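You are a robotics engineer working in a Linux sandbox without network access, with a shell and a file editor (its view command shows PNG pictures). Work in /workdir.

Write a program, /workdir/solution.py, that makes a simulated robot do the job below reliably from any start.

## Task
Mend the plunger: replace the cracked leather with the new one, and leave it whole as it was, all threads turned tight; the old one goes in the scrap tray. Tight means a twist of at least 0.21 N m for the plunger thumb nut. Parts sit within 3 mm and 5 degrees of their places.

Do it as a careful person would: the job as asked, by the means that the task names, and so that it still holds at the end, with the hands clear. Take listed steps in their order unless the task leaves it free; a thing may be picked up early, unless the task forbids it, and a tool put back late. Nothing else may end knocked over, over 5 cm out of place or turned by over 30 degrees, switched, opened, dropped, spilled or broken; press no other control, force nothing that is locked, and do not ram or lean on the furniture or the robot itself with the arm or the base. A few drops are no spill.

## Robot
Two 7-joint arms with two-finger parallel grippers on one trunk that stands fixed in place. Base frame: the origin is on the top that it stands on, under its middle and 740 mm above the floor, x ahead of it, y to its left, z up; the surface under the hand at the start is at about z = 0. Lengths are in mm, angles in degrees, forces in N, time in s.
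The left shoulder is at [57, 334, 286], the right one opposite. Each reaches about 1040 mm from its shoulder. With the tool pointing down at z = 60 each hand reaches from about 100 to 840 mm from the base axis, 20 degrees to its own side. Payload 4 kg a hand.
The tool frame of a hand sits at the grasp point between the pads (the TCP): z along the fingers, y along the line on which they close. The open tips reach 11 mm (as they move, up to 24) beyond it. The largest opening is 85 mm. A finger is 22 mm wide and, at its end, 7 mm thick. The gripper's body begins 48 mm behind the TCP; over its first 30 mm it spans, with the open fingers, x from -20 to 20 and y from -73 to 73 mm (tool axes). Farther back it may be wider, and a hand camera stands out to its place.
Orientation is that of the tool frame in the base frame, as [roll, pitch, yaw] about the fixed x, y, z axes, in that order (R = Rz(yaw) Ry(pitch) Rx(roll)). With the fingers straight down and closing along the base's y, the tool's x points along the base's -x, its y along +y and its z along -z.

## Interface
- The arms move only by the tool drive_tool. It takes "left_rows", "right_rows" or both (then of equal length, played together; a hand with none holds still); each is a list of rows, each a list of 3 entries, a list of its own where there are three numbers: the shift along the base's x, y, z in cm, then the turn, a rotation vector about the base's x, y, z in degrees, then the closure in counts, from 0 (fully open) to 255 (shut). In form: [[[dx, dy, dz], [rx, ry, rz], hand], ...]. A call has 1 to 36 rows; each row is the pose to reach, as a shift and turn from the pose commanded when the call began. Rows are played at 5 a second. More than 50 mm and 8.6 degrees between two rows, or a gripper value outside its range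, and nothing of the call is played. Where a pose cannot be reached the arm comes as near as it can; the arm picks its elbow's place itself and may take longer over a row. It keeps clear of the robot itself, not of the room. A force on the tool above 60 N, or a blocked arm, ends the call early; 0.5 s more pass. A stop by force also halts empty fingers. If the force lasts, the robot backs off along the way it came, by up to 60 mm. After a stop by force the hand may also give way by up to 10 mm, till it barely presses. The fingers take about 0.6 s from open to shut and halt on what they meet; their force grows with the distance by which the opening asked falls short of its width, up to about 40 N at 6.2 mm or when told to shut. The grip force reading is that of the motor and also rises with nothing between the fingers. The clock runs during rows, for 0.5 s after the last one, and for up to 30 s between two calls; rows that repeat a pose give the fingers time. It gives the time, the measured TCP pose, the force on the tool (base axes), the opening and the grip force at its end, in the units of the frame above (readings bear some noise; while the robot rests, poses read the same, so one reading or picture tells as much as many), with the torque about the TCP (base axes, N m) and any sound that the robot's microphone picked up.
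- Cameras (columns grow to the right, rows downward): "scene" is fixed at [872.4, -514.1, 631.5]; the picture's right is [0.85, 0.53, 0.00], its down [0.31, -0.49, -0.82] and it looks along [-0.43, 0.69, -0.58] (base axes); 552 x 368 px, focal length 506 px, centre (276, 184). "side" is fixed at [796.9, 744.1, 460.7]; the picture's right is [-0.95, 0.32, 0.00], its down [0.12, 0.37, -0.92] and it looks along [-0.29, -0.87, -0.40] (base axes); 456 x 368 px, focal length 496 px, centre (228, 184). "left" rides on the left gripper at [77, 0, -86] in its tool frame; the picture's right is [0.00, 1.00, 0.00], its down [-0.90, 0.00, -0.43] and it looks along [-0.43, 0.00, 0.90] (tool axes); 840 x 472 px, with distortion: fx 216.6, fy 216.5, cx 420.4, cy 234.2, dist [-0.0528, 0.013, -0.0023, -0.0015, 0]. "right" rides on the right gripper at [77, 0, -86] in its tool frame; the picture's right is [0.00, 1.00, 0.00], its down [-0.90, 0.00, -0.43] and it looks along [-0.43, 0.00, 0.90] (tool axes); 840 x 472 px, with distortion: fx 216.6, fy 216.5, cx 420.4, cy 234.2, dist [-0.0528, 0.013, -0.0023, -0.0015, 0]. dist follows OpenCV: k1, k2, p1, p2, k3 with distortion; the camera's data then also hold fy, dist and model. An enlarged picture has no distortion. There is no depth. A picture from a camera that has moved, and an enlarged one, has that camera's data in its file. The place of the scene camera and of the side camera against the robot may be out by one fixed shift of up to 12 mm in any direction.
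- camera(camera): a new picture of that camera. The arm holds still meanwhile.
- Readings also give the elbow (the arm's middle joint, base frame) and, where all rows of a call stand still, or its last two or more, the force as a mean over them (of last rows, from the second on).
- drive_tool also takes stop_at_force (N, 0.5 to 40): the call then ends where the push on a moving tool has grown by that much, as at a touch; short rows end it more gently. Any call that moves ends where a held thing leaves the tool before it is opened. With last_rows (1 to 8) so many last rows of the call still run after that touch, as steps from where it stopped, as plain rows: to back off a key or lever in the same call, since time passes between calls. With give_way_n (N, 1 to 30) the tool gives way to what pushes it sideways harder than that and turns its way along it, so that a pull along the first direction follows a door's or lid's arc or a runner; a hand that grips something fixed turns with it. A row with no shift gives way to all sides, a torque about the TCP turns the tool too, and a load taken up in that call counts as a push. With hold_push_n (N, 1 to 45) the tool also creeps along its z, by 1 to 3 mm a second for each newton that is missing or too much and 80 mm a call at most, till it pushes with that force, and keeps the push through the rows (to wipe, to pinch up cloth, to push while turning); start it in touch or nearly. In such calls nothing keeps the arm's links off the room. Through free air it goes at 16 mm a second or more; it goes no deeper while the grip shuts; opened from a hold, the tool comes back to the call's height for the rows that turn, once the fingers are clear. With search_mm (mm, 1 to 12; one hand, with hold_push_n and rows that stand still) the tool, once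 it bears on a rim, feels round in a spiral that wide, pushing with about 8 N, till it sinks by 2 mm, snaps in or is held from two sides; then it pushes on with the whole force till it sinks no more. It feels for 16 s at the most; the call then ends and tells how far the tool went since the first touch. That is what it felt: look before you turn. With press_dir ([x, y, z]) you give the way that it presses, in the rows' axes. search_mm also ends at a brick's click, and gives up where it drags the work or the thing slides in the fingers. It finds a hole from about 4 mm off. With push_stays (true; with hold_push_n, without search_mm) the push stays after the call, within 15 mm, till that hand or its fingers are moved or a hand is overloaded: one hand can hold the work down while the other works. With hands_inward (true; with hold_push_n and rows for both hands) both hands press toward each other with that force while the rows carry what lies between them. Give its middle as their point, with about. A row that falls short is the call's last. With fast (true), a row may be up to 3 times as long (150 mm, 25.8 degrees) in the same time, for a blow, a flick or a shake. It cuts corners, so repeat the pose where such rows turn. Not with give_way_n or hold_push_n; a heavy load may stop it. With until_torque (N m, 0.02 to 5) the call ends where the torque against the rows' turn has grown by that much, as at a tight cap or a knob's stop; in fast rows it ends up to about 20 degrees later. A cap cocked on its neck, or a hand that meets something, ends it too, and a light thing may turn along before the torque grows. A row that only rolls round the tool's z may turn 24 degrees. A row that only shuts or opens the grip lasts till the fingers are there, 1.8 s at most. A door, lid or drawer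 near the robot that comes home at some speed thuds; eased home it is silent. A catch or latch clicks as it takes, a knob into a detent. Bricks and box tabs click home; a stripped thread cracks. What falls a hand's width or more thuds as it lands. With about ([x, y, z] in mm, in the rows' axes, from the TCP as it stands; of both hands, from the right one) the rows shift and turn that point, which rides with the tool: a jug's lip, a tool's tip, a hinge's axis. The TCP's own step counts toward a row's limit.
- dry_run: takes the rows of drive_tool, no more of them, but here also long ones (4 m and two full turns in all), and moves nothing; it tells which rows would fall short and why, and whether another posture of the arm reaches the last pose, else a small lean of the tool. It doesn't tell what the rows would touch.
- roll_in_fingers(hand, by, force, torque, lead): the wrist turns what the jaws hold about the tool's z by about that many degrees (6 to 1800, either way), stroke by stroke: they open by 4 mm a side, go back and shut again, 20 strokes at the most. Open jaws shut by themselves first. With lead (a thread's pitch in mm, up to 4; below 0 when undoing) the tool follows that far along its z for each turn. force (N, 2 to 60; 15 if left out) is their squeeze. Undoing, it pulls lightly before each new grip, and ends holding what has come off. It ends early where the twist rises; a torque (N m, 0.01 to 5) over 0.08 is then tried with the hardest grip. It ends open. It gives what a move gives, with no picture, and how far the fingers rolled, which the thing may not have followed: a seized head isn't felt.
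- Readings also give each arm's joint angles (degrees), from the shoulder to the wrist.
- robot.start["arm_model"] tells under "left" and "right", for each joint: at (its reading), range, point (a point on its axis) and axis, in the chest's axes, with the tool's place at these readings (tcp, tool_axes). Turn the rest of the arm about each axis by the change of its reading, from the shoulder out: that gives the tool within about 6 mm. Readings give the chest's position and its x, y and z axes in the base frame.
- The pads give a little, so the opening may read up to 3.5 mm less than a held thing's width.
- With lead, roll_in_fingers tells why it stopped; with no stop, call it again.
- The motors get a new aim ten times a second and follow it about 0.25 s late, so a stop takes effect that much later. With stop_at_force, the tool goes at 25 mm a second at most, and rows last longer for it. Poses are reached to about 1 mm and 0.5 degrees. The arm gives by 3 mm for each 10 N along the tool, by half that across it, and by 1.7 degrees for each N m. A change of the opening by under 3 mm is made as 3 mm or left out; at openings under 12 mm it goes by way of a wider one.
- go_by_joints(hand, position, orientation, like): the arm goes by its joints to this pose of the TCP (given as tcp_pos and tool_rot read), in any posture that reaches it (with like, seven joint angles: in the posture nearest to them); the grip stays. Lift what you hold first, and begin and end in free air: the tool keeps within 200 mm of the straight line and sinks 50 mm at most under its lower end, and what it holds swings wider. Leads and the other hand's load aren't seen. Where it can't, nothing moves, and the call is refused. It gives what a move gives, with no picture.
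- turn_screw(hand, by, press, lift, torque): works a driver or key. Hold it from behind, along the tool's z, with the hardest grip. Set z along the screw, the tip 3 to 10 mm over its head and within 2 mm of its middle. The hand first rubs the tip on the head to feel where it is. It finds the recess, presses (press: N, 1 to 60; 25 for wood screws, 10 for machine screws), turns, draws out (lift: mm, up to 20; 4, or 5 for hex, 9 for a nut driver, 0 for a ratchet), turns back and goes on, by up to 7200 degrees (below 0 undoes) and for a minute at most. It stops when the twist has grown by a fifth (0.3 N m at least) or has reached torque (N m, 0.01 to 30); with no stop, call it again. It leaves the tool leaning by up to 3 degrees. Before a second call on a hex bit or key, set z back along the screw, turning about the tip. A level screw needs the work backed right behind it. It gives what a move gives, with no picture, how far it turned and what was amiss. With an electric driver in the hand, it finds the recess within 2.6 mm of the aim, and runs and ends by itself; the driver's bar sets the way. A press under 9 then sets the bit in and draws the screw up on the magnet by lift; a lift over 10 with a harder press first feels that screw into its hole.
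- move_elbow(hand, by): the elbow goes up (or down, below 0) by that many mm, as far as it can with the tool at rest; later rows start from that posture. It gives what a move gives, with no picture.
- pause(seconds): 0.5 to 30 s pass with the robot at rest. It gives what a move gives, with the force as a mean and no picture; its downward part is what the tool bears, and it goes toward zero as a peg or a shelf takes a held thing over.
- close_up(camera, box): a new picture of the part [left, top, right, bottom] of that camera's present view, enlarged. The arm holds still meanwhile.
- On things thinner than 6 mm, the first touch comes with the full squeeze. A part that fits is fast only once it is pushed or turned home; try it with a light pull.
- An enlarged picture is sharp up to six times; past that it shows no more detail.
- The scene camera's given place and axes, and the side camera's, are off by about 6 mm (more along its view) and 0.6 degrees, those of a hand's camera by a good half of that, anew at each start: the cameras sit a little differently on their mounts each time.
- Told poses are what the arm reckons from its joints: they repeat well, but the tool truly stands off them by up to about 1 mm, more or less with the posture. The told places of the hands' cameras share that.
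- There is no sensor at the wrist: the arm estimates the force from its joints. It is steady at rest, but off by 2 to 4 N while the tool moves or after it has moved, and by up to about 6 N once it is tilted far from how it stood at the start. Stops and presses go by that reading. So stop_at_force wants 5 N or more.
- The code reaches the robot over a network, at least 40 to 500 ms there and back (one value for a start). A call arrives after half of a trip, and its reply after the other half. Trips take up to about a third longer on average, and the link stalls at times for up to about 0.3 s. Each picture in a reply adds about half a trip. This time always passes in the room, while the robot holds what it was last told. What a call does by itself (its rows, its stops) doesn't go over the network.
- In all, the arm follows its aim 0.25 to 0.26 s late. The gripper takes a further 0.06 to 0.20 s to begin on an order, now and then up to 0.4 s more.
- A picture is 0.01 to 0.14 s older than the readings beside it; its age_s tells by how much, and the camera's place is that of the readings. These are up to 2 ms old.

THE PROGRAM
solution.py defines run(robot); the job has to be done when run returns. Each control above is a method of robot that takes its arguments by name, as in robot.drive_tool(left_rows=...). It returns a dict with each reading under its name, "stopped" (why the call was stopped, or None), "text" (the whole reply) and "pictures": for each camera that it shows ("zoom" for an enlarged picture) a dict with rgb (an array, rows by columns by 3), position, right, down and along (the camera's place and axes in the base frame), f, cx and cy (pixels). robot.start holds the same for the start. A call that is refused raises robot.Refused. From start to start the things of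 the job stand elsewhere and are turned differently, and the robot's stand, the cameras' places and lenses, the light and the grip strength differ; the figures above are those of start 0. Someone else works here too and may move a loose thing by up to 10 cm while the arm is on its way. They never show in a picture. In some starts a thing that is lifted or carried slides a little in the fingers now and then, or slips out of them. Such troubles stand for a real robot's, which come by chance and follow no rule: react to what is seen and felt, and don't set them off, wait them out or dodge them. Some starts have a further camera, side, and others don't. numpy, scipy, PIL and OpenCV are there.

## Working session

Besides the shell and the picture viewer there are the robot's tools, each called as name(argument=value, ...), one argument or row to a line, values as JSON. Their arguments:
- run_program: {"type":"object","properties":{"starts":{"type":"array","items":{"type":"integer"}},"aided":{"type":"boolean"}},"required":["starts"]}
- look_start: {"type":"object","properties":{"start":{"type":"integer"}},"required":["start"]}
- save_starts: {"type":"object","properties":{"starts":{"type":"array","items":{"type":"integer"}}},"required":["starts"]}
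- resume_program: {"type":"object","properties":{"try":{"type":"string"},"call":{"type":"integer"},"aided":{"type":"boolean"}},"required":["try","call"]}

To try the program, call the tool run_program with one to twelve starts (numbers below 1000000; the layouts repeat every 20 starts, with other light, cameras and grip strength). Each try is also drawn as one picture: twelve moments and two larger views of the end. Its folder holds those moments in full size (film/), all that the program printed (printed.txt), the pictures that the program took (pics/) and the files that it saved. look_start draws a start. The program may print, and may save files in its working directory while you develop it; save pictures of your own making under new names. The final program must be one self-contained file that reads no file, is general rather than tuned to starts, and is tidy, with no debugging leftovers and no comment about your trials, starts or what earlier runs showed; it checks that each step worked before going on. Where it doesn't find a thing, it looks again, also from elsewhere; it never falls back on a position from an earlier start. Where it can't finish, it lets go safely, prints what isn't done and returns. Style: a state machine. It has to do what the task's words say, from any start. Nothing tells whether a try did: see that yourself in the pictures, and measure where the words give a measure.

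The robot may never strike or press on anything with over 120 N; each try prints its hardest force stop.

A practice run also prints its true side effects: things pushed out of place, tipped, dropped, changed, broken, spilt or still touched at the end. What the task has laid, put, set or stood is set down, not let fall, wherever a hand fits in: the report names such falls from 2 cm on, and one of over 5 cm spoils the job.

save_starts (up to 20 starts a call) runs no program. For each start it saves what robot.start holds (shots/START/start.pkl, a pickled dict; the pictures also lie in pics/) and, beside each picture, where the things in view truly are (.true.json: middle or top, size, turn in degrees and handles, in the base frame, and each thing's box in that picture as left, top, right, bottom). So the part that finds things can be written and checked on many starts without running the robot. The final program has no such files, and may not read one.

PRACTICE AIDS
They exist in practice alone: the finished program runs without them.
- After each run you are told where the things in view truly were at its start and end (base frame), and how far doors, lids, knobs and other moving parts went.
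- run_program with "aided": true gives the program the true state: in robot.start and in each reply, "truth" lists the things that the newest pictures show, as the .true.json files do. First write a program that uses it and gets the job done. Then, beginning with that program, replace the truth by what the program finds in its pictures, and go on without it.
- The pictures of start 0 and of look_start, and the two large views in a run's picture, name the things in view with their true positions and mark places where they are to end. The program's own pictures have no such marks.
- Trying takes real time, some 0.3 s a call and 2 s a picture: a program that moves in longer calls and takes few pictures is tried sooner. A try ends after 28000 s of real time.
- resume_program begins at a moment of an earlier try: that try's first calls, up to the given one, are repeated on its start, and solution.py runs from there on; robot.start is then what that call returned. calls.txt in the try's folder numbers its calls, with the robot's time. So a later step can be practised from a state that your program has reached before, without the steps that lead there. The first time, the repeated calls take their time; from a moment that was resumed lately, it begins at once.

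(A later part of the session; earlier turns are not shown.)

View /workdir/tmp/v.png

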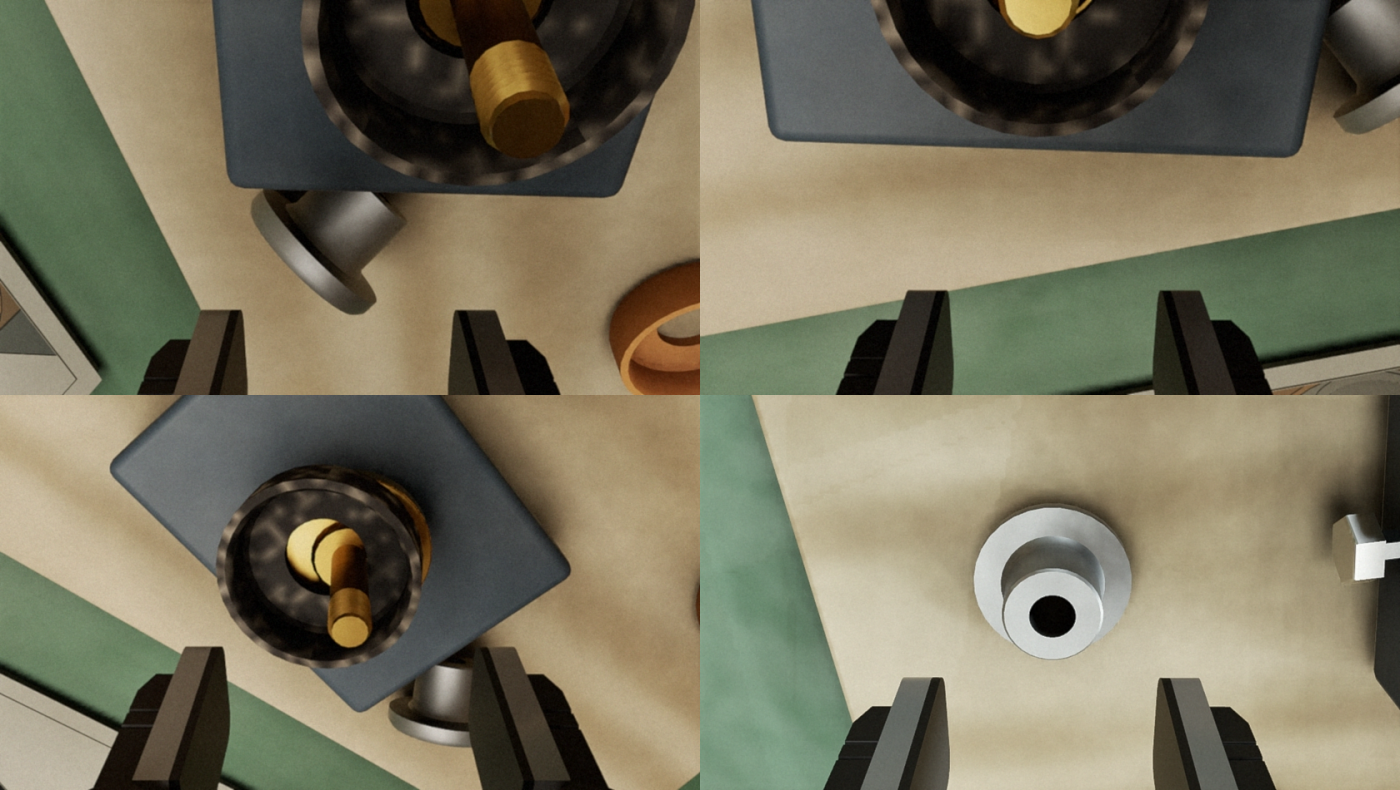

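```bash
cd /workdir; wc -l sol.py; sed -n 1,420p sol.py
```

```text
1455 sol.py
"""Mends the plunger: takes off its thumb nut and spreader, swaps the cracked leather for the new one, puts
spreader and nut back and turns the nut tight. The cracked leather goes into the scrap tray.

Things are found by fitting their outlines to the pictures. Lengths are in mm and angles in degrees; places are in
the base frame unless they are said to be in the tool's.
"""
from collections import Counter, namedtuple
from copy import copy
from functools import partial

import cv2
import numpy as np
from scipy.spatial.transform import Rotation

# ---------------------------------------------------------------------------------------------------- geometry

UP = np.array([0., 0., 1.])
LEVEL = np.eye(3)
DOWN = np.diag([1., -1., -1.])

# Where a thing is: the middle of its foot and its axes; for a fit also how well edges and colours agree (0 to 1).
Place = namedtuple('Place', 'foot axes edges colour', defaults=(LEVEL, 0., 0.))


def turn(vector):
    """The rotation matrix of a rotation vector."""
    return Rotation.from_rotvec(np.asarray(vector, float), degrees=True).as_matrix()


def turn_vector(matrix):
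    return Rotation.from_matrix(matrix).as_rotvec(degrees=True)


def unit(vectors):
    return vectors / (np.linalg.norm(vectors, axis=-1, keepdims=True) + 1e-9)


def distance(one, other):
    return float(np.linalg.norm(one - other))


def angle_between(one, other):
    return float(np.degrees(np.arccos(np.clip(one @ other, -1, 1))))


def turn_onto(one, other):
    """The smallest rotation that takes one direction to the other."""
    return turn(unit(np.cross(one, other) + [0, 1e-6, 0]) * angle_between(one, other))


def direction(heading):
    return np.array([np.cos(np.radians(heading)), np.sin(np.radians(heading)), 0.])


def heading_of(vector):
    return float(np.degrees(np.arctan2(vector[1], vector[0])))


def at_height(point, height):
    return np.array([point[0], point[1], height], float)


def tool_axes(heading, lean=0.):
    """The tool pointing down, its camera towards the heading, its body leaning that way by lean."""
    return turn(heading * UP) @ DOWN @ turn([0, -lean, 0])


def heading_and_tilt(axes):
    """Splits the tool's axes into a heading and a level rotation vector that tilts it away from pointing down."""
    tilt = turn_onto(-UP, axes[:, 2])
    return heading_of(tilt.T @ axes[:, 0]), turn_vector(tilt)


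# ------------------------------------------------------------------------------------------------------ seeing

class Shape:
    """A turned part: its sections, as counter-clockwise (radius, height) corners, swept round its axis.

    A corner with a third entry is too soft to show as an edge. With a core (half length, half width) the
    sections are swept round that rectangle. Swatches are (radius, height, colour) of places of known colour."""
    CELL = 0.1

    def __init__(self, sections, swatches=(), core=(0., 0.)):
        self.sections = [np.array([corner[:2] for corner in section], float) for section in sections]
        self.swatches = swatches
        self.core = np.array(core, float)
        self.scale = np.ones(3)
        corners = np.vstack(self.sections)
        self.rim, self.height = corners.max(0)
        self.radius = self.rim + np.hypot(*core)
        self.low = corners.min(0) - 1
        solid = np.zeros(((corners.max(0) + 1 - self.low) / self.CELL).astype(int)[::-1], np.uint8)
        for section in self.sections:
            cv2.fillPoly(solid, [np.round((section - self.low) / self.CELL).astype(np.int32)], 1)
        self.solid = cv2.erode(solid, np.ones((5, 5), np.uint8))
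        self.spacing = max(0.8, self.radius / 30)
        loops = [self.loop(*corner) for section in sections for corner in section if len(corner) == 2]
        self.points, self.tangents = (np.vstack(part) for part in zip(*loops))

    def squashed(self, share):
        """The same part, squeezed along its y to that share of its width."""
        shape = copy(self)
        shape.scale = np.array([1, share, 1])
        return shape

    def loop(self, radius, height):
        """Points and tangents once round the part."""
        count = 4 * max(round(np.pi * radius / 2 / self.spacing), 0 if self.core.any() else 3)
        angles = np.linspace(0, 2 * np.pi, 2 * count + 1)[1::2]
        out = np.column_stack([np.cos(angles), np.sin(angles)])
        flat = np.sign(out) * self.core + radius * out
        for across in (0, 1):
            normals = np.outer([1, -1], np.eye(2)[across])
            for along in np.arange(-self.core[1 - across] + self.spacing / 2, self.core[1 - across], self.spacing):
                flat = np.vstack([flat, normals * (self.core + radius) + along * np.eye(2)[1 - across]])
                out = np.vstack([out, normals])
        return (np.column_stack([flat, np.full(len(flat), height)]),
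                np.column_stack([-out[:, 1], out[:, 0], np.zeros(len(out))]))

    def flanks(self, eye):
        """Points and tangents of the lines where the outer walls turn away from the eye."""
        points, tangents = [np.zeros((0, 3))], [np.zeros((0, 3))]
        for section in [] if self.core.any() else self.sections:
            for (r0, z0), (r1, z1) in zip(section, np.roll(section, -1, 0)):
                if z1 - z0 < 2:
                    continue
                cosine = (r0 + (r1 - r0) / (z1 - z0) * (eye[2] - z0)) / (np.hypot(*eye[:2]) + 1e-6)
                if abs(cosine) > 0.95:
                    continue
                for heading in heading_of(eye) + np.degrees(np.arccos(cosine)) * np.array([1, -1]):
                    foot, top = r0 * direction(heading) + z0 * UP, r1 * direction(heading) + z1 * UP
                    shares = np.arange(1, z1 - z0, 2 * self.spacing)[:, None] / (z1 - z0)
                    points.append(foot + shares * (top - foot))
                    tangents.append(np.tile(unit(top - foot), (len(shares), 1)))
        return np.vstack(points), np.vstack(tangents)

    def radii(self, points):
        return np.linalg.norm(np.maximum(np.abs(points[..., :2]) - self.core, 0), axis=-1)

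    def visible(self, points, eye):
        """Which of its own points the part does not hide from the eye."""
        steps = 0.5 + np.linspace(0, 1, 50) ** 1.5 * np.hypot(self.height, 2 * self.radius)
        rays = points[:, None] + unit(eye - points)[:, None] * steps[:, None]
        columns = np.clip((self.radii(rays) - self.low[0]) / self.CELL + 0.5, 0, self.solid.shape[1] - 1)
        rows = np.clip((rays[..., 2] - self.low[1]) / self.CELL + 0.5, 0, self.solid.shape[0] - 1)
        return self.solid[rows.astype(int), columns.astype(int)].max(1) == 0

    def edges(self, place, eye):
        """The edges seen from the eye, as points and tangents."""
        eye, axes = (eye - place.foot) @ place.axes / self.scale, place.axes * self.scale
        points, tangents = (np.vstack(pair) for pair in zip((self.points, self.tangents), self.flanks(eye)))
        seen = self.visible(points, eye)
        return place.foot + points[seen] @ axes.T, tangents[seen] @ axes.T

    def patches(self, place, eye):
        """The swatches seen from the eye, as (points, colour)."""
        for radius, height, colour in self.swatches:
            points = self.loop(radius, height)[0]
            points = points[self.visible(points, (eye - place.foot) @ place.axes)]
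            if len(points) > 8:
                yield place.foot + points[::len(points) // 8] @ (place.axes * self.scale).T, colour

    def middle(self, place):
        return place.foot + place.axes[:, 2] * self.height / 2

    def gap(self, place, points):
        """How far the points lie beside or above the part."""
        beside = self.radii((points - self.middle(place)) @ (place.axes if self.core.any() else LEVEL)) - self.rim
        top = (place.foot + self.points @ place.axes.T)[:, 2].max()
        return np.maximum(beside, points[..., 2] - top)


class View:
    """An undistorted picture with its camera, which sits at the eye if that is known better than it is told."""

    def __init__(self, picture, eye=None):
        self.eye = np.array(picture['position'] if eye is None else eye, float)
        self.axes = np.array([picture[name] for name in ('right', 'down', 'along')], float)
        self.f = picture['f']
        self.centre = np.array([picture['cx'], picture['cy']]) - 0.5
        smooth = cv2.GaussianBlur(np.asarray(picture['rgb'], np.float32), (0, 0), 1.2)
        dx, dy = cv2.Sobel(smooth, -1, 1, 0, scale=0.45), cv2.Sobel(smooth, -1, 0, 1, scale=0.45)
        xx, yy, xy = (dx * dx).mean(2), (dy * dy).mean(2), (dx * dy).mean(2)
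        faint = (4 + 0.05 * smooth.mean(2)) ** 2
        self.slope = np.dstack([xx - yy, 2 * xy, xx + yy, faint])
        red, green, blue = (smooth + 4).transpose(2, 0, 1)
        self.tint = np.dstack([(red - green) / (red + green), (green - blue) / (green + blue), smooth.max(2)])

    def pixels(self, points):
        local = (points - self.eye) @ self.axes.T
        return self.centre + self.f * local[..., :2] / np.maximum(local[..., 2:], 1.)

    def scale(self, point):
        """Pixels for a millimetre at that point."""
        return self.f / max((point - self.eye) @ self.axes[2], 30.)

    def normals(self, points, tangents):
        """The normals of edges in the picture, and the same with their angles doubled."""
        dx, dy = unit(self.pixels(points + 0.1 * tangents) - self.pixels(points)).T
        return np.column_stack([dy, -dx]), np.column_stack([dy * dy - dx * dx, -2 * dx * dy])

    @staticmethod
    def sample(image, pixels):
        """The image's values at rows of pixels; zero outside the picture."""
        pixels = pixels.astype(np.float32)
        return np.concatenate([cv2.remap(image, pixels[row:row + 30000], None, cv2.INTER_LINEAR)
                               for row in range(0, len(pixels), 30000)])

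    def likeness(self, colour, points):
        """How well each row of points keeps within one of a colour's sets of bounds."""
        tint = self.sample(self.tint, self.pixels(points))
        misfits = []
        for bounds in colour:
            low, high = np.array(bounds, np.float32).T
            beyond = np.maximum(np.maximum(low - tint, tint - high), 0) / np.array([0.03, 0.04, 15], np.float32)
            misfits.append((beyond ** 2).sum(-1))
        return (np.exp(-0.5 * np.min(misfits, 0)) * (tint[..., 2] > 0)).mean(1)

    def colour_match(self, shape, place, shifts):
        """The mean likeness of the shape's swatches, for each shift of its place."""
        shares = [self.likeness(colour, points + shifts[:, None]) for points, colour in shape.patches(place, self.eye)]
        return np.mean(shares, 0) if shares else np.full(len(shifts), 0.5)

    def oddness(self, middles, radius, colour, ground):
        """How much of a disc at each of the middles has the colour, and is unlike the ground round it."""
        circle = np.array([direction(heading) for heading in range(0, 360, 30)]) @ self.axes
        inside = middles[:, None] + radius * np.vstack([0.25 * circle[1::3], 0.6 * circle[::2]])
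        around = middles[:, None] + (1.25 * radius + 6) * circle
        inner, outer = (self.sample(self.tint, self.pixels(points)) for points in (inside, around))
        inner, outer = (np.dstack([tint[..., :2], np.log(tint[..., 2] + 10)]) for tint in (inner, outer))
        unlike = np.linalg.norm((inner[:, :, None] - outer[:, None]) / [0.03, 0.04, 0.3], axis=-1).min(2)
        bare = np.interp(self.likeness(ground, around), [0.3, 0.8], [0, 1])
        return np.minimum(unlike / 3, 1).mean(1) * self.likeness(colour, inside) * bare

    def nearest_edges(self, points, tangents, reach):
        """For each point: its normal, how many pixels along it the picture has a like edge, and how clear that is."""
        normals, doubled = self.normals(points, tangents)
        steps = np.arange(-np.ceil(reach) - 1, np.ceil(reach) + 2)
        slope = self.sample(self.slope, self.pixels(points)[:, None] + normals[:, None] * steps[:, None])
        aligned = (slope[..., :2] * doubled[:, None]).sum(-1)
        strength = np.sqrt(np.maximum(aligned + slope[..., 2], 0))
        before, here, after = strength[:, :-2], strength[:, 1:-1], strength[:, 2:]
        clear = np.maximum(aligned / (slope[..., 2] + slope[..., 3] + 1e-3), 0)[:, 1:-1]
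        clear = clear * ((here >= before) & (here > after))
        best = np.argmax(clear * np.exp(-0.5 * (steps[1:-1] / reach) ** 2), 1)
        pick = np.arange(len(points)), best
        between = 0.5 * (before[pick] - after[pick]) / np.minimum(before[pick] - 2 * here[pick] + after[pick], -1e-6)
        return normals, steps[1:-1][best] + np.clip(between, -0.5, 0.5), clear[pick]

    def refine(self, shape, place, doubt, reach):
        """Moves the shape by up to about reach till its edges lie on the picture's.

        doubt tells how far it may be off along and about the base's axes."""
        scale = self.scale(place.foot)
        finest = max(0.4 * shape.spacing * scale, 1.5)
        stiffness = 1 / np.maximum(doubt, 0.01) ** 2
        moved = np.zeros(6)
        for span in np.geomspace(max(reach * scale, finest), finest, 7):
            points, tangents = shape.edges(place, self.eye)
            normals, offsets, clear = self.nearest_edges(points, tangents, span)
            local = (points - self.eye) @ self.axes.T
            depth = np.maximum(local[:, 2:], 1.)
            across = np.hstack([normals, -(normals * local[:, :2]).sum(1, keepdims=True) / depth])
            by_shift = self.f / depth * (across @ self.axes)
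            jacobian = np.hstack([by_shift, np.radians(np.cross(points - place.foot, by_shift))])
            step = np.zeros(6)
            for _ in range(3):
                trust = clear / (1 + ((offsets - jacobian @ step) / (0.5 * span)) ** 2)
                weighted = jacobian.T * trust * 250 / len(points) / span ** 2
                step = np.linalg.solve(weighted @ jacobian + np.diag(stiffness), weighted @ offsets - stiffness * moved)
            moved += step
            place = Place(place.foot + step[:3], turn(step[3:]) @ place.axes)
        found = np.minimum(1.6 * clear, 1) * np.exp(-0.5 * ((offsets - jacobian @ step) / finest) ** 2)
        return place._replace(edges=found.mean(), colour=self.colour_match(shape, place, np.zeros((1, 3)))[0])

    def candidates(self, shape, places, radius, step, count, allowed):
        """The likeliest among the places shifted level by up to the radius."""
        ticks = np.arange(-int(radius / step), int(radius / step) + 1) * step
        grid = np.stack(np.meshgrid(ticks, ticks, [0.]), -1).reshape(-1, 3)
        grid = grid[np.linalg.norm(grid, axis=1) <= radius]
        if allowed is not None:
            grid = grid[allowed(shape.middle(places[0]) + grid)]
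        grain = self.slope[..., :2] / (self.slope[..., 2:3] + self.slope[..., 3:])
        grain = cv2.GaussianBlur(grain, (0, 0), max(0.4 * step * self.scale(places[0].foot), 0.5))
        scored = []
        for place in places if len(grid) else []:
            colour = self.colour_match(shape, place, grid)
            likely = colour >= 0.5 * colour.max()
            shifts, colour = grid[likely], colour[likely]
            points, tangents = shape.edges(place, self.eye)
            points, tangents = (part[::max(1, len(points) // 150)] for part in (points, tangents))
            along = self.sample(grain, self.pixels(points + shifts[:, None])) * self.normals(points, tangents)[1]
            score = along.sum(-1).mean(1) * (0.5 + colour)
            for _ in range(count):
                best = np.argmax(score)
                if score[best] > 0:
                    scored.append((score[best], Place(place.foot + shifts[best], place.axes)))
                score[np.linalg.norm(shifts - shifts[best], axis=1) < 2.5 * step] = 0
        return [place for _, place in sorted(scored, key=lambda entry: -entry[0])[:count]]

    def find(self, shape, places, radius, step, doubt, count=4, allowed=None):
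        """The best fit of the shape within the radius of any of the places."""
        fits = [self.refine(shape, place, doubt, 1.5 * step)
                for place in self.candidates(shape, places, radius, step, count, allowed)]
        return max(fits, key=merit, default=Place(places[0].foot))


def merit(fit):
    return fit.edges * (0.5 + 0.5 * fit.colour)


def sure(fit, edges=0.5):
    return fit.edges >= edges and fit.colour >= 0.45


# -------------------------------------------------------------------------------------------------- the things

# Colours, as sets of bounds of redness, yellowness and brightness; further sets are for deep shade and for glare.
ORANGE = [((0.13, 0.45), (0.16, 0.6), (25, 255))]
BRASS = [((0.0, 0.25), (0.14, 0.75), (20, 255)), ((0.2, 0.42), (0.48, 0.75), (20, 110)),
         ((-0.02, 0.06), (0.04, 0.2), (228, 255))]
IRON = [((-0.05, 0.06), (-0.05, 0.09), (20, 255)), ((-0.05, 0.11), (-0.05, 0.16), (5, 60))]
BLACK = [((-0.08, 0.1), (-0.08, 0.14), (0, 100)), ((-0.08, 0.45), (-0.08, 0.2), (0, 25))]
RED = [((0.2, 0.6), (-0.02, 0.15), (50, 255))]
SLATE = [((-0.1, 0.02), (-0.12, 0.05), (40, 180))]
WOOD = [((0.0, 0.1), (0.04, 0.17), (100, 255))]
FELT = [((-0.2, -0.03), (0.0, 0.17), (50, 220))]
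PAPER = [((-0.04, 0.05), (-0.04, 0.08), (110, 255))]
GROUND = [((-0.2, 0.12), (-0.12, 0.22), (35, 255))] + RED

SOFT = 'soft'
NUT_SECTION = [(5.45, 0), (9, 0), (9, 4), (15.83, 4), (15.83, 14), (5.45, 14)]
SPREADER_SECTION = [(5.45, 0), (19.7, 0), (20.5, 5.9), (13.4, 7), (12, 8.5, SOFT), (12, 25.4, SOFT), (11.4, 26),
                    (5.45, 26)]
CUP_SECTION = [(11.2, 0), (24.3, 0, SOFT), (25.5, 2), (25.95, 16.8), (23.6, 16.8), (22.25, 4.85), (21, 3.3, SOFT),
               (11.1, 3.3)]
TIP_SECTION = [(4.6, 28, SOFT), (5, 28.5, SOFT), (5, 39, SOFT), (4, 40), (-1, 40, SOFT)]
STUD_SECTION = [(-1, -6.3, SOFT), (22.7, -6.3), (22.7, -0.2), (10.4, 0.3), (9.3, 3), (4.6, 3)] + TIP_SECTION
STUD_TIP = Shape([[(-1, 28, SOFT)] + TIP_SECTION])

BOARD_TOP = 9.
BLOCK_TOP = 28.
TRAY_FLOOR = 4.
FLANGE = BOARD_TOP + 49         # the height of the plunger's flange, from which its seats are counted
STUD_TOP = 40.
THREAD_LENGTH = 9.              # how far the nut travels between its seat and the start of the thread
PITCH = 1.5
TWIST_NEEDED = 0.21
TWIST_WANTED = 0.3
LEAFLET_TOP = 265.
LEAFLET_SLOPE = 63.
FLYING = FLANGE + 53            # the fingers and their load travel above this height

# A thing to be found. For a part that is handled: the opening at which it is held upright, the opening asked for
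# that, how far above its foot the fingertips then hold it, how far above its foot it is widest, and its seat on
# the plunger.
Thing = namedtuple('Thing', 'name shape width shut tips waist seat', defaults=(None,) * 5)

BOARD = Thing('work board', Shape([[(-1, 0, SOFT), (0.1, 0, SOFT), (0.1, BOARD_TOP), (-1, BOARD_TOP, SOFT)]],
                                  [(-15, BOARD_TOP, WOOD), (25, 0, FELT)], (230, 120)))
BLOCK = Thing('plunger', Shape([[(-1, 0, SOFT), (3, 0), (3, 26, SOFT), (2.6, 27.4), (1, BLOCK_TOP, SOFT),
                                 (-1, BLOCK_TOP, SOFT)]], [(-5, BLOCK_TOP, SLATE)], (57, 42)))
TRAY = Thing('scrap tray', Shape([[(-1, 0, SOFT), (12, 0), (12, 27.3), (9.3, 27.3), (9, TRAY_FLOOR, SOFT),
                                   (-1, TRAY_FLOOR, SOFT)]], [(2, TRAY_FLOOR, RED), (10, 27.3, RED)], (38, 38)))
LEAFLET = Thing('leaflet', Shape([[(-1, -1, SOFT), (0.1, -1, SOFT), (0.1, 0), (-1, 0, SOFT)]], [(-6, 0, PAPER)],
                                 (210, 148.5)))
NUT = Thing('thumb nut', Shape([NUT_SECTION], [(10.5, 14, BRASS), (12.5, 4, BRASS)]), 31.2, 0, 3.5, 9, 29)
SPREADER = Thing('spreader', Shape([SPREADER_SECTION], [(17, 6.5, IRON), (8.5, 26, IRON), (12, 0, IRON)]),
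                 23.9, 0, 14.5, 5, 3)
NEW = Thing('new leather', Shape([CUP_SECTION], [(17, 3.3, ORANGE), (25.8, 10, ORANGE), (17, 0, ORANGE)]),
            49, 43.4, 4, 9, 0)
OLD = Thing('cracked leather', Shape([CUP_SECTION], [(17, 3.3, BLACK), (25.8, 10, BLACK), (17, 0, BLACK)]),
            49, 43.4, 4, 9, 0)
AS_FOUND = (OLD, SPREADER, NUT)
MENDED = (NEW, SPREADER, NUT)


def plunger_shape(stack, nut_lift=0.):
    """The plunger's flange and stud with these parts on them."""
    sections, swatches = [STUD_SECTION], [] if stack else [(17, 0, BRASS)]
    for part in stack:
        seat = part.seat + nut_lift * (part is NUT)
        section = {NUT: NUT_SECTION, SPREADER: SPREADER_SECTION}.get(part, CUP_SECTION)
        sections.append([(corner[0], corner[1] + seat, *corner[2:]) for corner in section])
        swatches += [(radius, height + seat, colour) for radius, height, colour in part.shape.swatches]
    return Shape(sections, swatches)


def lowest(part, place):
    """The height of the part's lowest point."""
    return (place.foot + part.shape.points @ place.axes.T)[:, 2].min()


def lying_places(thing, middle, ground):
    """The ways in which the thing can lie on the ground with its middle over that point."""
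    shape = thing.shape
    if shape.core.any():
        span = 90 if shape.core[0] == shape.core[1] else 180
        return [Place(at_height(middle, ground), turn(heading * UP))
                for heading in range(0, span, 5 if thing is BOARD else 10)]
    tilts = [(0, 0), (180, 0)] + [(17, heading) for heading in range(0, 360, 45)]
    tilts += [(113 if thing is SPREADER else 90, heading) for heading in range(0, 360, 20)]
    places = []
    for tilt, heading in tilts:
        axes = turn(tilt * direction(heading))
        foot = at_height(middle - axes[:, 2] * shape.height / 2, ground - lowest(thing, Place(np.zeros(3), axes)))
        places.append(Place(foot, axes))
    return places


# ------------------------------------------------------------------------------------------------------ moving

class Setback(Exception):
    """A step did not work out. The remedy is the state to go on with, if one is plain."""

    def __init__(self, reason, remedy=None):
        super().__init__(reason)
        self.remedy = remedy
```

```bash
cd /workdir; sed -n 420,900p sol.py
```

```text
class Link:
    """The robot's controls, and its latest readings."""

    def __init__(self, robot):
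        self.robot = robot
        self.readings = robot.start

    def call(self, control, **arguments):
        try:
            self.readings = {**self.readings, **getattr(self.robot, control)(**arguments)}
        except self.robot.Refused as refusal:
            raise Setback(f'{control} was refused: {refusal}') from refusal
        return self.readings

    def close_up(self, camera, picture, eye, axes, point, half):
        """An enlarged picture of what lies within half of the point; picture is an earlier one of that camera."""
        local = (point - eye) @ axes.T
        centre = np.array([picture['cx'], picture['cy']]) + picture['f'] * local[:2] / max(local[2], 30.)
        size = np.array(np.shape(picture['rgb'])[1::-1])
        rows = np.clip(picture['f'] * half * np.linalg.norm(local) / max(local[2], 30.) ** 2, 40, size[1] / 2)
        reach = size * rows / size[1]
        centre = np.clip(centre, reach, size - reach)
        box = [int(round(edge)) for edge in (*(centre - reach), *(centre + reach))]
        return self.call('close_up', camera=camera, box=box)['pictures']['zoom']


def tip_reach(opening):
    """How far the fingertips stand beyond the TCP."""
    return float(np.interp(opening, [0, 24, 32, 52, 85], [24, 23.7, 23.2, 20.5, 11]))


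def hand_points(opening):
    """Points, in the tool's frame, on the outside of the fingers, the gripper, its camera and the wrist."""
    half = opening / 2
    corners = [(11, half + 7, tip_reach(opening)), (11, half + 15, 8), (14, half + 25, -20), (20, 73, -48)]
    corners += [(45, 45, z) for z in (-130, -190, -250, -310)]
    points = [(x * sx, y * sy, z) for x, y, z in corners for sx in (-1, 0, 1) for sy in (-1, 1)]
    points += [(x, y, -80) for x in (-54, 65, 97) for y in (-25, 0, 25)]
    return np.array(points, float)


class Arm:
    """One arm with its gripper and camera."""
    WRIST = 310.            # from the TCP back to the wrist
    UPPER_ARM, FOREARM = 421., 314.
    REACH = 722.            # from the shoulder to the wrist, with the elbow still bent
    POSTURE = [-45., 20., -50., 85., 15., 80., 0.]

    def __init__(self, link, name):
        self.link, self.name = link, name
        self.side = 1 if name == 'left' else -1
        self.shoulder = np.array([57., 334. * self.side, 286.])
        self.home = np.array([400., 380. * self.side, 380.])
        self.closure = 0
        self.barred = []            # poses that it has failed to get to
        self.cramped = False
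        self.aim = position, axes = self.pose()
        self.picture = link.readings['pictures'].get(name) or link.call('camera', camera=name)['pictures'][name]
        self.camera_place = (np.array(self.picture['position']) - position) @ axes
        self.camera_axes = np.array([self.picture[axis] for axis in ('right', 'down', 'along')]) @ axes

    def read(self, reading):
        return np.array(self.link.readings[f'{self.name}_{reading}'], float)

    def pose(self):
        return self.read('tcp_pos'), Rotation.from_euler('xyz', self.read('tool_rot'), degrees=True).as_matrix()

    def bearing(self, point):
        """The heading at which the wrist is near the middle of its range when the hand is over the point."""
        return heading_of(point - self.shoulder)

    def stretch(self, position, axes):
        """The distance from shoulder to wrist."""
        return distance(position - self.WRIST * axes[:, 2], self.shoulder)

    def wrist_bend(self, position, axes):
        """The angle between forearm and tool, with the elbow up."""
        line = position - self.WRIST * axes[:, 2] - self.shoulder
        length = np.linalg.norm(line)
        cosine = (length ** 2 + self.FOREARM ** 2 - self.UPPER_ARM ** 2) / (2 * length * self.FOREARM)
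        forearm = turn(np.degrees(np.arccos(np.clip(cosine, -1, 1))) * unit(np.cross(UP, line))) @ unit(line)
        return angle_between(forearm, axes[:, 2])

    def within_reach(self, position, axes, spare=0.):
        """The position, drawn in towards the shoulder as far as the arm needs."""
        while self.stretch(position, axes) > self.REACH - spare:
            position = position + 3 * unit(at_height(self.shoulder - position + self.WRIST * axes[:, 2], 0))
        return position

    def swing(self, change, position):
        """The way round, for a change of heading, that leaves the last joint nearest to its middle."""
        joint = -self.side * self.read('joint angles')[6] - self.bearing(position) + self.bearing(self.aim[0])
        short = (change + 180) % 360 - 180
        if abs(short) < 10 or abs(joint + short) < 160:
            return short
        return min((short, short - 360, short + 360), key=lambda swing: abs(joint + swing))

    def drive(self, poses, again=True, **options):
        """Plays poses as rows, the last one again after a near miss; tells whether an asked-for touch ended them."""
        start, start_axes = self.aim
        rows = [[((position - start) / 10).tolist(), turn_vector(axes @ start_axes.T).tolist(), self.closure]
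                for position, axes in poses]
        stopped = self.link.call('drive_tool', **{f'{self.name}_rows': rows}, **options)['stopped']
        position, axes = self.pose()
        aim, aim_axes = poses[-1]
        miss = turn_vector(axes @ aim_axes.T)
        if not stopped and distance(position, aim) < 6 and np.linalg.norm(miss) < 4:
            self.aim = aim + 0.35 * (position - aim), turn(0.35 * miss) @ aim_axes
            return False
        self.aim = position, (start_axes if np.allclose(aim_axes, start_axes, atol=0.01) else axes)
        if not stopped and 'stop_at_force' in options:
            return True
        if stopped and ('asked' in stopped or 'until_torque' in options and 'torque' in stopped):
            return True
        if not stopped and again and distance(position, aim) < 12 and np.linalg.norm(miss) < 4:
            return self.drive(poses[-1:] * 2, again=False, **options)
        if not stopped or 'left the tool' not in stopped:
            self.barred.append(poses[-1])
            self.cramped = True
        raise Setback(stopped or f'the {self.name} hand fell short of its aim')

    def move(self, position=None, axes=None, pace=35., **options):
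        """Moves in a straight line, by pace a row; tells whether a touch that was asked for ended the move."""
        start, start_axes = self.aim
        position = start if position is None else position
        heading, tilt = heading_and_tilt(start_axes)
        end_heading, end_tilt = heading_and_tilt(start_axes if axes is None else axes)
        swing = self.swing(end_heading - heading, position)
        turning = abs(swing) + distance(end_tilt, tilt)
        count = int(max(distance(position, start) / pace, turning / 7.5)) + 1
        poses = [(start + share * (position - start),
                  turn(tilt + share * (end_tilt - tilt)) @ tool_axes(heading + share * swing))
                 for share in np.arange(1, count + 1) / count]
        poses += poses[-1:]
        size = 36 if turning < 150 else 20
        return any(self.drive(poses[first:first + size], **options) for first in range(0, len(poses), size))

    def settle(self, position, axes):
        """Moves to the pose as exactly as the arm can."""
        for _ in range(3):
            self.move(position, axes, pace=15)
            if distance(self.pose()[0][:2], position[:2]) < 0.5:
                break

    def set_opening(self, opening):
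        """Sets the opening that the next rows ask for."""
        self.closure = int(np.clip(round((85.3 - opening) / 0.335), 0, 255))

    def grip(self, opening, **options):
        """Opens or shuts the fingers; gives the opening at which they halt."""
        self.set_opening(opening)
        self.drive([self.aim] * 3, **options)
        return float(self.read('opening'))

    def holds(self, part):
        return part.width - 4 < self.read('opening') < 2 * part.shape.radius + 3 and self.read('grip_force') > 6

    def roll(self, by, **options):
        """Turns the nut along its thread, stroke by stroke; gives the reason for an early end."""
        stopped = self.link.call('roll_in_fingers', hand=self.name, by=by, lead=float(np.copysign(PITCH, by)),
                                 **options)['stopped']
        self.aim = self.pose()
        self.set_opening(NUT.shut if self.holds(NUT) else self.read('opening'))
        return stopped or ''

    def feel_round(self):
        """Presses down lightly and feels round till the load sinks."""
        rows = [[[0, 0, 0], [0, 0, 0], self.closure]] * 3
        self.link.call('drive_tool', **{f'{self.name}_rows': rows}, hold_push_n=8, search_mm=4, press_dir=[0, 0, -1])
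        self.aim = self.pose()[0], self.aim[1]

    def stand_by(self):
        """Goes out of the way, high up on its own side, and takes a posture that leaves all joints room."""
        axes = tool_axes(self.bearing(self.home))
        here, here_axes = self.aim
        if distance(here, self.home) < 10:
            return
        self.cramped = False
        self.move(self.within_reach(at_height(here, max(here[2], self.home[2])), here_axes, 20), pace=45)
        try:
            angles = Rotation.from_matrix(axes).as_euler('xyz', degrees=True)
            self.link.call('go_by_joints', hand=self.name, position=self.home.tolist(), orientation=angles.tolist(),
                           like=self.POSTURE)
            self.aim = self.pose()
        except Setback:
            self.move(self.home, axes)

    def view(self, point, half):
        """A close-up of what lies within half of the point."""
        position, axes = self.pose()
        picture = self.link.close_up(self.name, self.picture, self.camera_place, self.camera_axes,
                                     (point - position) @ axes, half)
        return View(picture, position + axes @ self.camera_place)


# ----------------------------------------------------------------------------------------------------- holding

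# A hold is a part's place in the tool's frame.
LEANS = (-50., 30.)             # how far the tool can lean over a table: camera up, camera down


def placed(hold, position, axes):
    """Where a held part is when the tool has that pose."""
    return Place(position + axes @ hold.foot, axes @ hold.axes)


def lean_of(hold):
    """The tool's lean at which a part, held like this, is upright."""
    return float(np.degrees(np.arctan2(-hold.axes[0, 2], -hold.axes[2, 2])))


def fallen(hold):
    """Whether a part, held like this, lies across the fingers or upside down in them."""
    return abs(lean_of(hold)) > 33


def tilt_left(lean):
    """How far from upright a part is set down that would be upright at this lean of the tool."""
    lean = (lean + 180) % 360 - 180
    return abs(lean - np.clip(lean, *LEANS))


def held_width(part, hold):
    return 2 * part.shape.radius if fallen(hold) else part.width


def tilt_towards(place, heading):
    return float(np.degrees(np.arctan2(place.axes[:, 2] @ direction(heading), place.axes[2, 2])))


def upright_hold(part, lean=0.):
    """The hold on an upright part that is taken with the tool leaning."""
    axes = tool_axes(0, lean).T
    tips = np.array([lean / 4, 0, tip_reach(part.width)])
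    return Place(tips - axes[:, 2] * (part.tips + abs(lean) / 8), axes)


def waist_hold(part, lean, tilt):
    """The hold on a fallen part at its widest, as deep as keeps the fingertips off the table both when it is taken
    with this lean and tilt and when it is set down."""
    axes, width = tool_axes(0, lean - tilt).T, 2 * part.shape.radius

    def worth(grip):
        hold = Place(grip - part.waist * axes[:, 2], axes)
        room = min((hand_points(width) @ tool.T)[:, 2].min() - lowest(part, placed(hold, np.zeros(3), tool))
                   for tool in (tool_axes(0, lean), tool_axes(0, np.clip(lean_of(hold), *LEANS))))
        return 10 * min(room, 2) - grip[2] - 0.3 * abs(grip[0])

    grips = [np.array([across, 0, tip_reach(width) - depth]) for across in (-6, -3, 0, 3, 6) for depth in (2, 4, 6, 9)]
    return Place(max(grips, key=worth) - part.waist * axes[:, 2], axes)


def tool_pose(hold, place, heading):
    """The tool's position and axes that have a part, held like this, at that place."""
    axes = tool_axes(heading, tilt_towards(place, heading) + lean_of(hold))
    axes = turn_onto(axes @ hold.axes[:, 2], place.axes[:, 2]) @ axes
    return place.foot - axes @ hold.foot, axes


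def resting_pose(part, hold, spot, heading):
    """The tool's position and axes that stand a held part on the spot, as nearly upright as the tool can lean."""
    axes = tool_axes(heading, np.clip(lean_of(hold), *LEANS))
    place = placed(hold, np.zeros(3), axes)
    return spot - at_height(part.shape.middle(place), lowest(part, place)), axes


# ----------------------------------------------------------------------------------------------------- the job

class Job:
    """The state machine. Each state does one step, checks it, and gives the next state."""
    VISITS = 15             # how often a state is entered at the most
    ASIDE = 50.             # how far a loaded hand stands back to see past its load
    HOVER = 55.
    STROKE = 145.           # how far the wrist turns the nut in one go
    PLAY = 14.              # how much wider than a part the fingers open

    def __init__(self, robot):
        self.link = Link(robot)
        self.arms = [Arm(self.link, 'right'), Arm(self.link, 'left')]
        self.main, self.helper = self.arms
        self.fixed_cameras = [name for name in ('scene', 'side') if name in robot.start['pictures']]
        self.places = {}            # of all that lies on the table
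        self.stud = None            # the middle of the plunger's flange
        self.stack = AS_FOUND       # the parts on the stud, from below
        self.held = None
        self.grasp = self.hold = None       # the held part's hold when it was gripped, and now
        self.last_seen = None       # where a part has gone astray
        self.scrapped = self.tight = False

    def run(self):
        state, visits = self.survey, Counter()
        while state is not None:
            visits[state] += 1
            try:
                state = state() if visits[state] <= self.VISITS else self.give_up()
            except Setback as setback:
                print(f'Setback in "{state.__name__}": {setback}')
                state = setback.remedy or self.recover

    def next_step(self):
        """The state that follows from where the parts are."""
        if self.held is not None:
            if self.held is not self.due() or not self.held_well():
                return self.park
            return self.scrap if self.held is OLD else self.fit
        if self.astray() or self.due():
            return self.fetch
        if self.stack != MENDED:
            return {NUT: self.unscrew, SPREADER: self.pull_spreader, OLD: self.lift_leather}[self.stack[-1]]
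        return self.inspect if self.tight else self.tighten

    def due(self):
        """The part that goes to its last place next; none while the cracked leather is on the stud."""
        if OLD in self.stack:
            return None
        return next((part for part in MENDED if part not in self.stack), None) if self.scrapped else OLD

    def astray(self):
        """A part whose place is not known."""
        return next((part for part in (*AS_FOUND, NEW) if part not in (self.held, *self.stack, *self.places)), None)

    # ---- states

    def survey(self):
        """Finds the things on the table roughly, and gives the work to the arm that reaches them best."""
        for arm in self.arms:
            arm.stand_by()
        self.places = {}
        self.places[BOARD] = self.search(BOARD)
        leaflet = max((self.find_leaflet(view) for view in self.fixed_views()), key=merit)
        if sure(leaflet, 0.4):
            self.places[LEAFLET] = leaflet
        for thing in (BLOCK, TRAY, NEW):
            self.places[thing] = self.search(thing)

        def strain(arm):
            return max(distance(self.places[BLOCK].foot, arm.shoulder) + 60,
                       distance(self.places[NEW].foot, arm.shoulder))

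        self.main, self.helper = sorted(self.arms, key=strain)
        self.helper.stand_by()
        return self.gauge

    def gauge(self):
        """Looks at the plunger from three sides, which gives its true place and that of the hand's camera."""
        arm, shape = self.main, plunger_shape(self.stack)
        guess = at_height(self.places[BLOCK].foot, FLANGE)
        equations, values = [], []
        for swing, radius in ((0, 40), (110, 25), (-110, 25), (0, 25)):
            self.travel(at_height(guess, FLYING + 28), tool_axes(arm.bearing(guess) + swing), 85)
            fit = arm.view(guess + 22 * UP, radius + 28).find(
                shape, [Place(guess + rise * UP) for rise in (-7, 0, 7)], radius, 1.5, (9, 9, 6, 0, 0, 0))
            if not sure(fit):
                raise Setback('the plunger is not where it was seen')
            equations.append(np.hstack([arm.pose()[1], -LEVEL[:, :2]]))
            values.append(FLANGE * UP - fit.foot)
            guess = fit.foot
        equations, values = np.vstack(equations[1:]), np.concatenate(values[1:])
        solved = np.linalg.lstsq(equations, values, rcond=None)[0]
        if np.abs(equations @ solved - values).max() > 1:
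            raise Setback('the views of the plunger disagree')
        arm.camera_place, self.stud = arm.camera_place + solved[:3], at_height(solved[3:], FLANGE)
        error = at_height(self.stud - self.places[BLOCK].foot, 0)
        self.places = {thing: place._replace(foot=place.foot + error) for thing, place in self.places.items()}
        return self.next_step()

    def unscrew(self):
        """Undoes the nut to the start of its thread and draws it off."""
        arm, self.tight = self.main, False
        self.take_hold_of_nut()
        for _ in range(10):
            to_go = (THREAD_LENGTH - self.centre_on_nut()) / PITCH * 360
            if to_go > 240:
                arm.roll(-min(to_go - 120, 720), force=30)
            else:
                self.stroke(-self.STROKE / 2, self.STROKE, until_torque=0.2)
            if arm.holds(NUT) and self.draw_off_nut():
                self.taken(NUT, upright_hold(NUT))
                return self.next_step()
        raise Setback('the nut does not come off')

    def pull_spreader(self):
        """Draws the spreader off the stud while the other hand keeps the leather down."""
        arm, helper = self.main, self.helper
        heading, hold = 80 * arm.side, upright_hold(SPREADER, 20)
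        self.check_stack()
        position, axes = tool_pose(hold, Place(self.stud + SPREADER.seat * UP), heading)
        self.travel(position + 45 * UP, axes, 38)
        self.close_on(SPREADER, position, axes)
        helper_axes = tool_axes(heading + 180, 50)
        at_leather = self.stud + 8 * UP - 14 * helper_axes[:, 2]
        before = at_leather - 70 * helper_axes[:, 2]
        helper.set_opening(75)
        helper.move(at_height(before + 30 * direction(heading + 180), LEAFLET_TOP + 60), helper_axes)
        helper.move(before + 20 * UP)
        helper.settle(before, helper_axes)
        if helper.move(at_leather, pace=6, stop_at_force=10):
            raise Setback('the helping hand met something')
        for opening in (62, 55, OLD.shut):
            helper.grip(opening, give_way_n=4)
        helper.aim = helper.pose()
        if not helper.holds(OLD):
            raise Setback('the helping hand missed the leather')
        if arm.move(position + (STUD_TOP + 5) * UP, axes, pace=3, stop_at_force=35):
            raise Setback('the spreader sticks')
        self.withdraw_helper()
        self.taken(SPREADER, hold)
        return self.next_step()

    def lift_leather(self):
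        """Lifts the cracked leather off the stud, with a lean if the tray is too far for an upright hand."""
        self.check_stack()
        seat = Place(self.stud)
        hold, heading = self.choose_grasp(OLD, seat, self.places[TRAY].foot + TRAY_FLOOR * UP)
        position, axes = tool_pose(hold, seat, heading)
        self.travel(position + self.HOVER * UP, axes, OLD.width + self.PLAY + 4)
        self.close_on(OLD, position, axes)
        if self.main.move(position + (STUD_TOP + 8) * UP, axes, pace=4, stop_at_force=12):
            raise Setback('the leather sticks')
        self.taken(OLD, hold)
        return self.next_step()

    def fetch(self):
        """Finds a part that has gone astray, or else the one that is due, and picks it up unless it lies well."""
        part = self.astray() or self.due()
        place, hold, heading = self.locate(part)
        middle = part.shape.middle(place)
        if part is OLD and self.lies_over(TRAY, middle):
            self.scrapped = True
        elif part is self.due() or self.ground(middle) != BOARD_TOP or fallen(hold):
            position, axes = tool_pose(hold, place, heading)
            self.close_on(part, position, axes)
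            hold = self.see_hold(part, hold, lifted=False)
            self.main.move(position + 15 * UP, pace=8)
            self.taken(part, hold)
        return self.next_step()

    def park(self):
        """Sets the held part down on a free spot of the board; a fallen one is turned up as far as it can be."""
        self.set_down(*self.free_spot(), held_width(self.held, self.hold) + self.PLAY)
        return self.next_step()

    def scrap(self):
        """Sets the cracked leather down in the tray and sees that it lies there."""
        self.set_down(*self.locate_tray(self.hold), OLD.width + 10)
        self.check_scrap()
        return self.next_step()

    def fit(self):
        """Puts the held part on the stud: leather and spreader down to their seats, the nut up to its thread."""
        arm, part = self.main, self.held
        pose_at = partial(tool_pose, self.hold, Place(self.stud + part.seat * UP))
        headings = [arm.bearing(self.stud) + self.STROKE / 2] if part is NUT else None
        heading = self.choose_heading(pose_at, part.width + self.PLAY, BLOCK, headings)[1]
        self.aim_at_stud(heading)
        if not self.held_well():
            raise Setback(f'the {part.name} sits askew in the fingers', self.park)
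        seat = self.stud + (part.seat + (THREAD_LENGTH + 0.5) * (part is NUT)) * UP
        short = self.lower_over_stud(*tool_pose(self.hold, Place(seat), heading))
        if short > (2.5 if part is NUT else 5):
            raise Setback(f'the {part.name} stopped {short:.0f} mm above its seat', self.park)
        if part is NUT:
            return self.start_thread
        arm.grip(part.width + self.PLAY)
        if part is NEW and not self.lies_flat(part):
            arm.grip(part.shut)
            raise Setback(f'the {part.name} does not lie flat on the flange', self.park)
        self.stack, self.held = self.stack + (part,), None
        self.rise()
        self.check_stack()
        return self.next_step()

    def start_thread(self):
        """Turns the nut onto its thread, and lets go of it only if it then withstands a light pull."""
        arm = self.main
        foot, heading = placed(self.hold, *arm.aim).foot, heading_and_tilt(arm.aim[1])[0]
        arm.drive([tool_pose(self.hold, Place(foot - turned / 360 * PITCH * UP), heading - turned)
                   for turned in np.linspace(0, self.STROKE, 21)])
        if self.draw_off_nut():
            raise Setback('the nut has not taken its thread', self.fit)
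```

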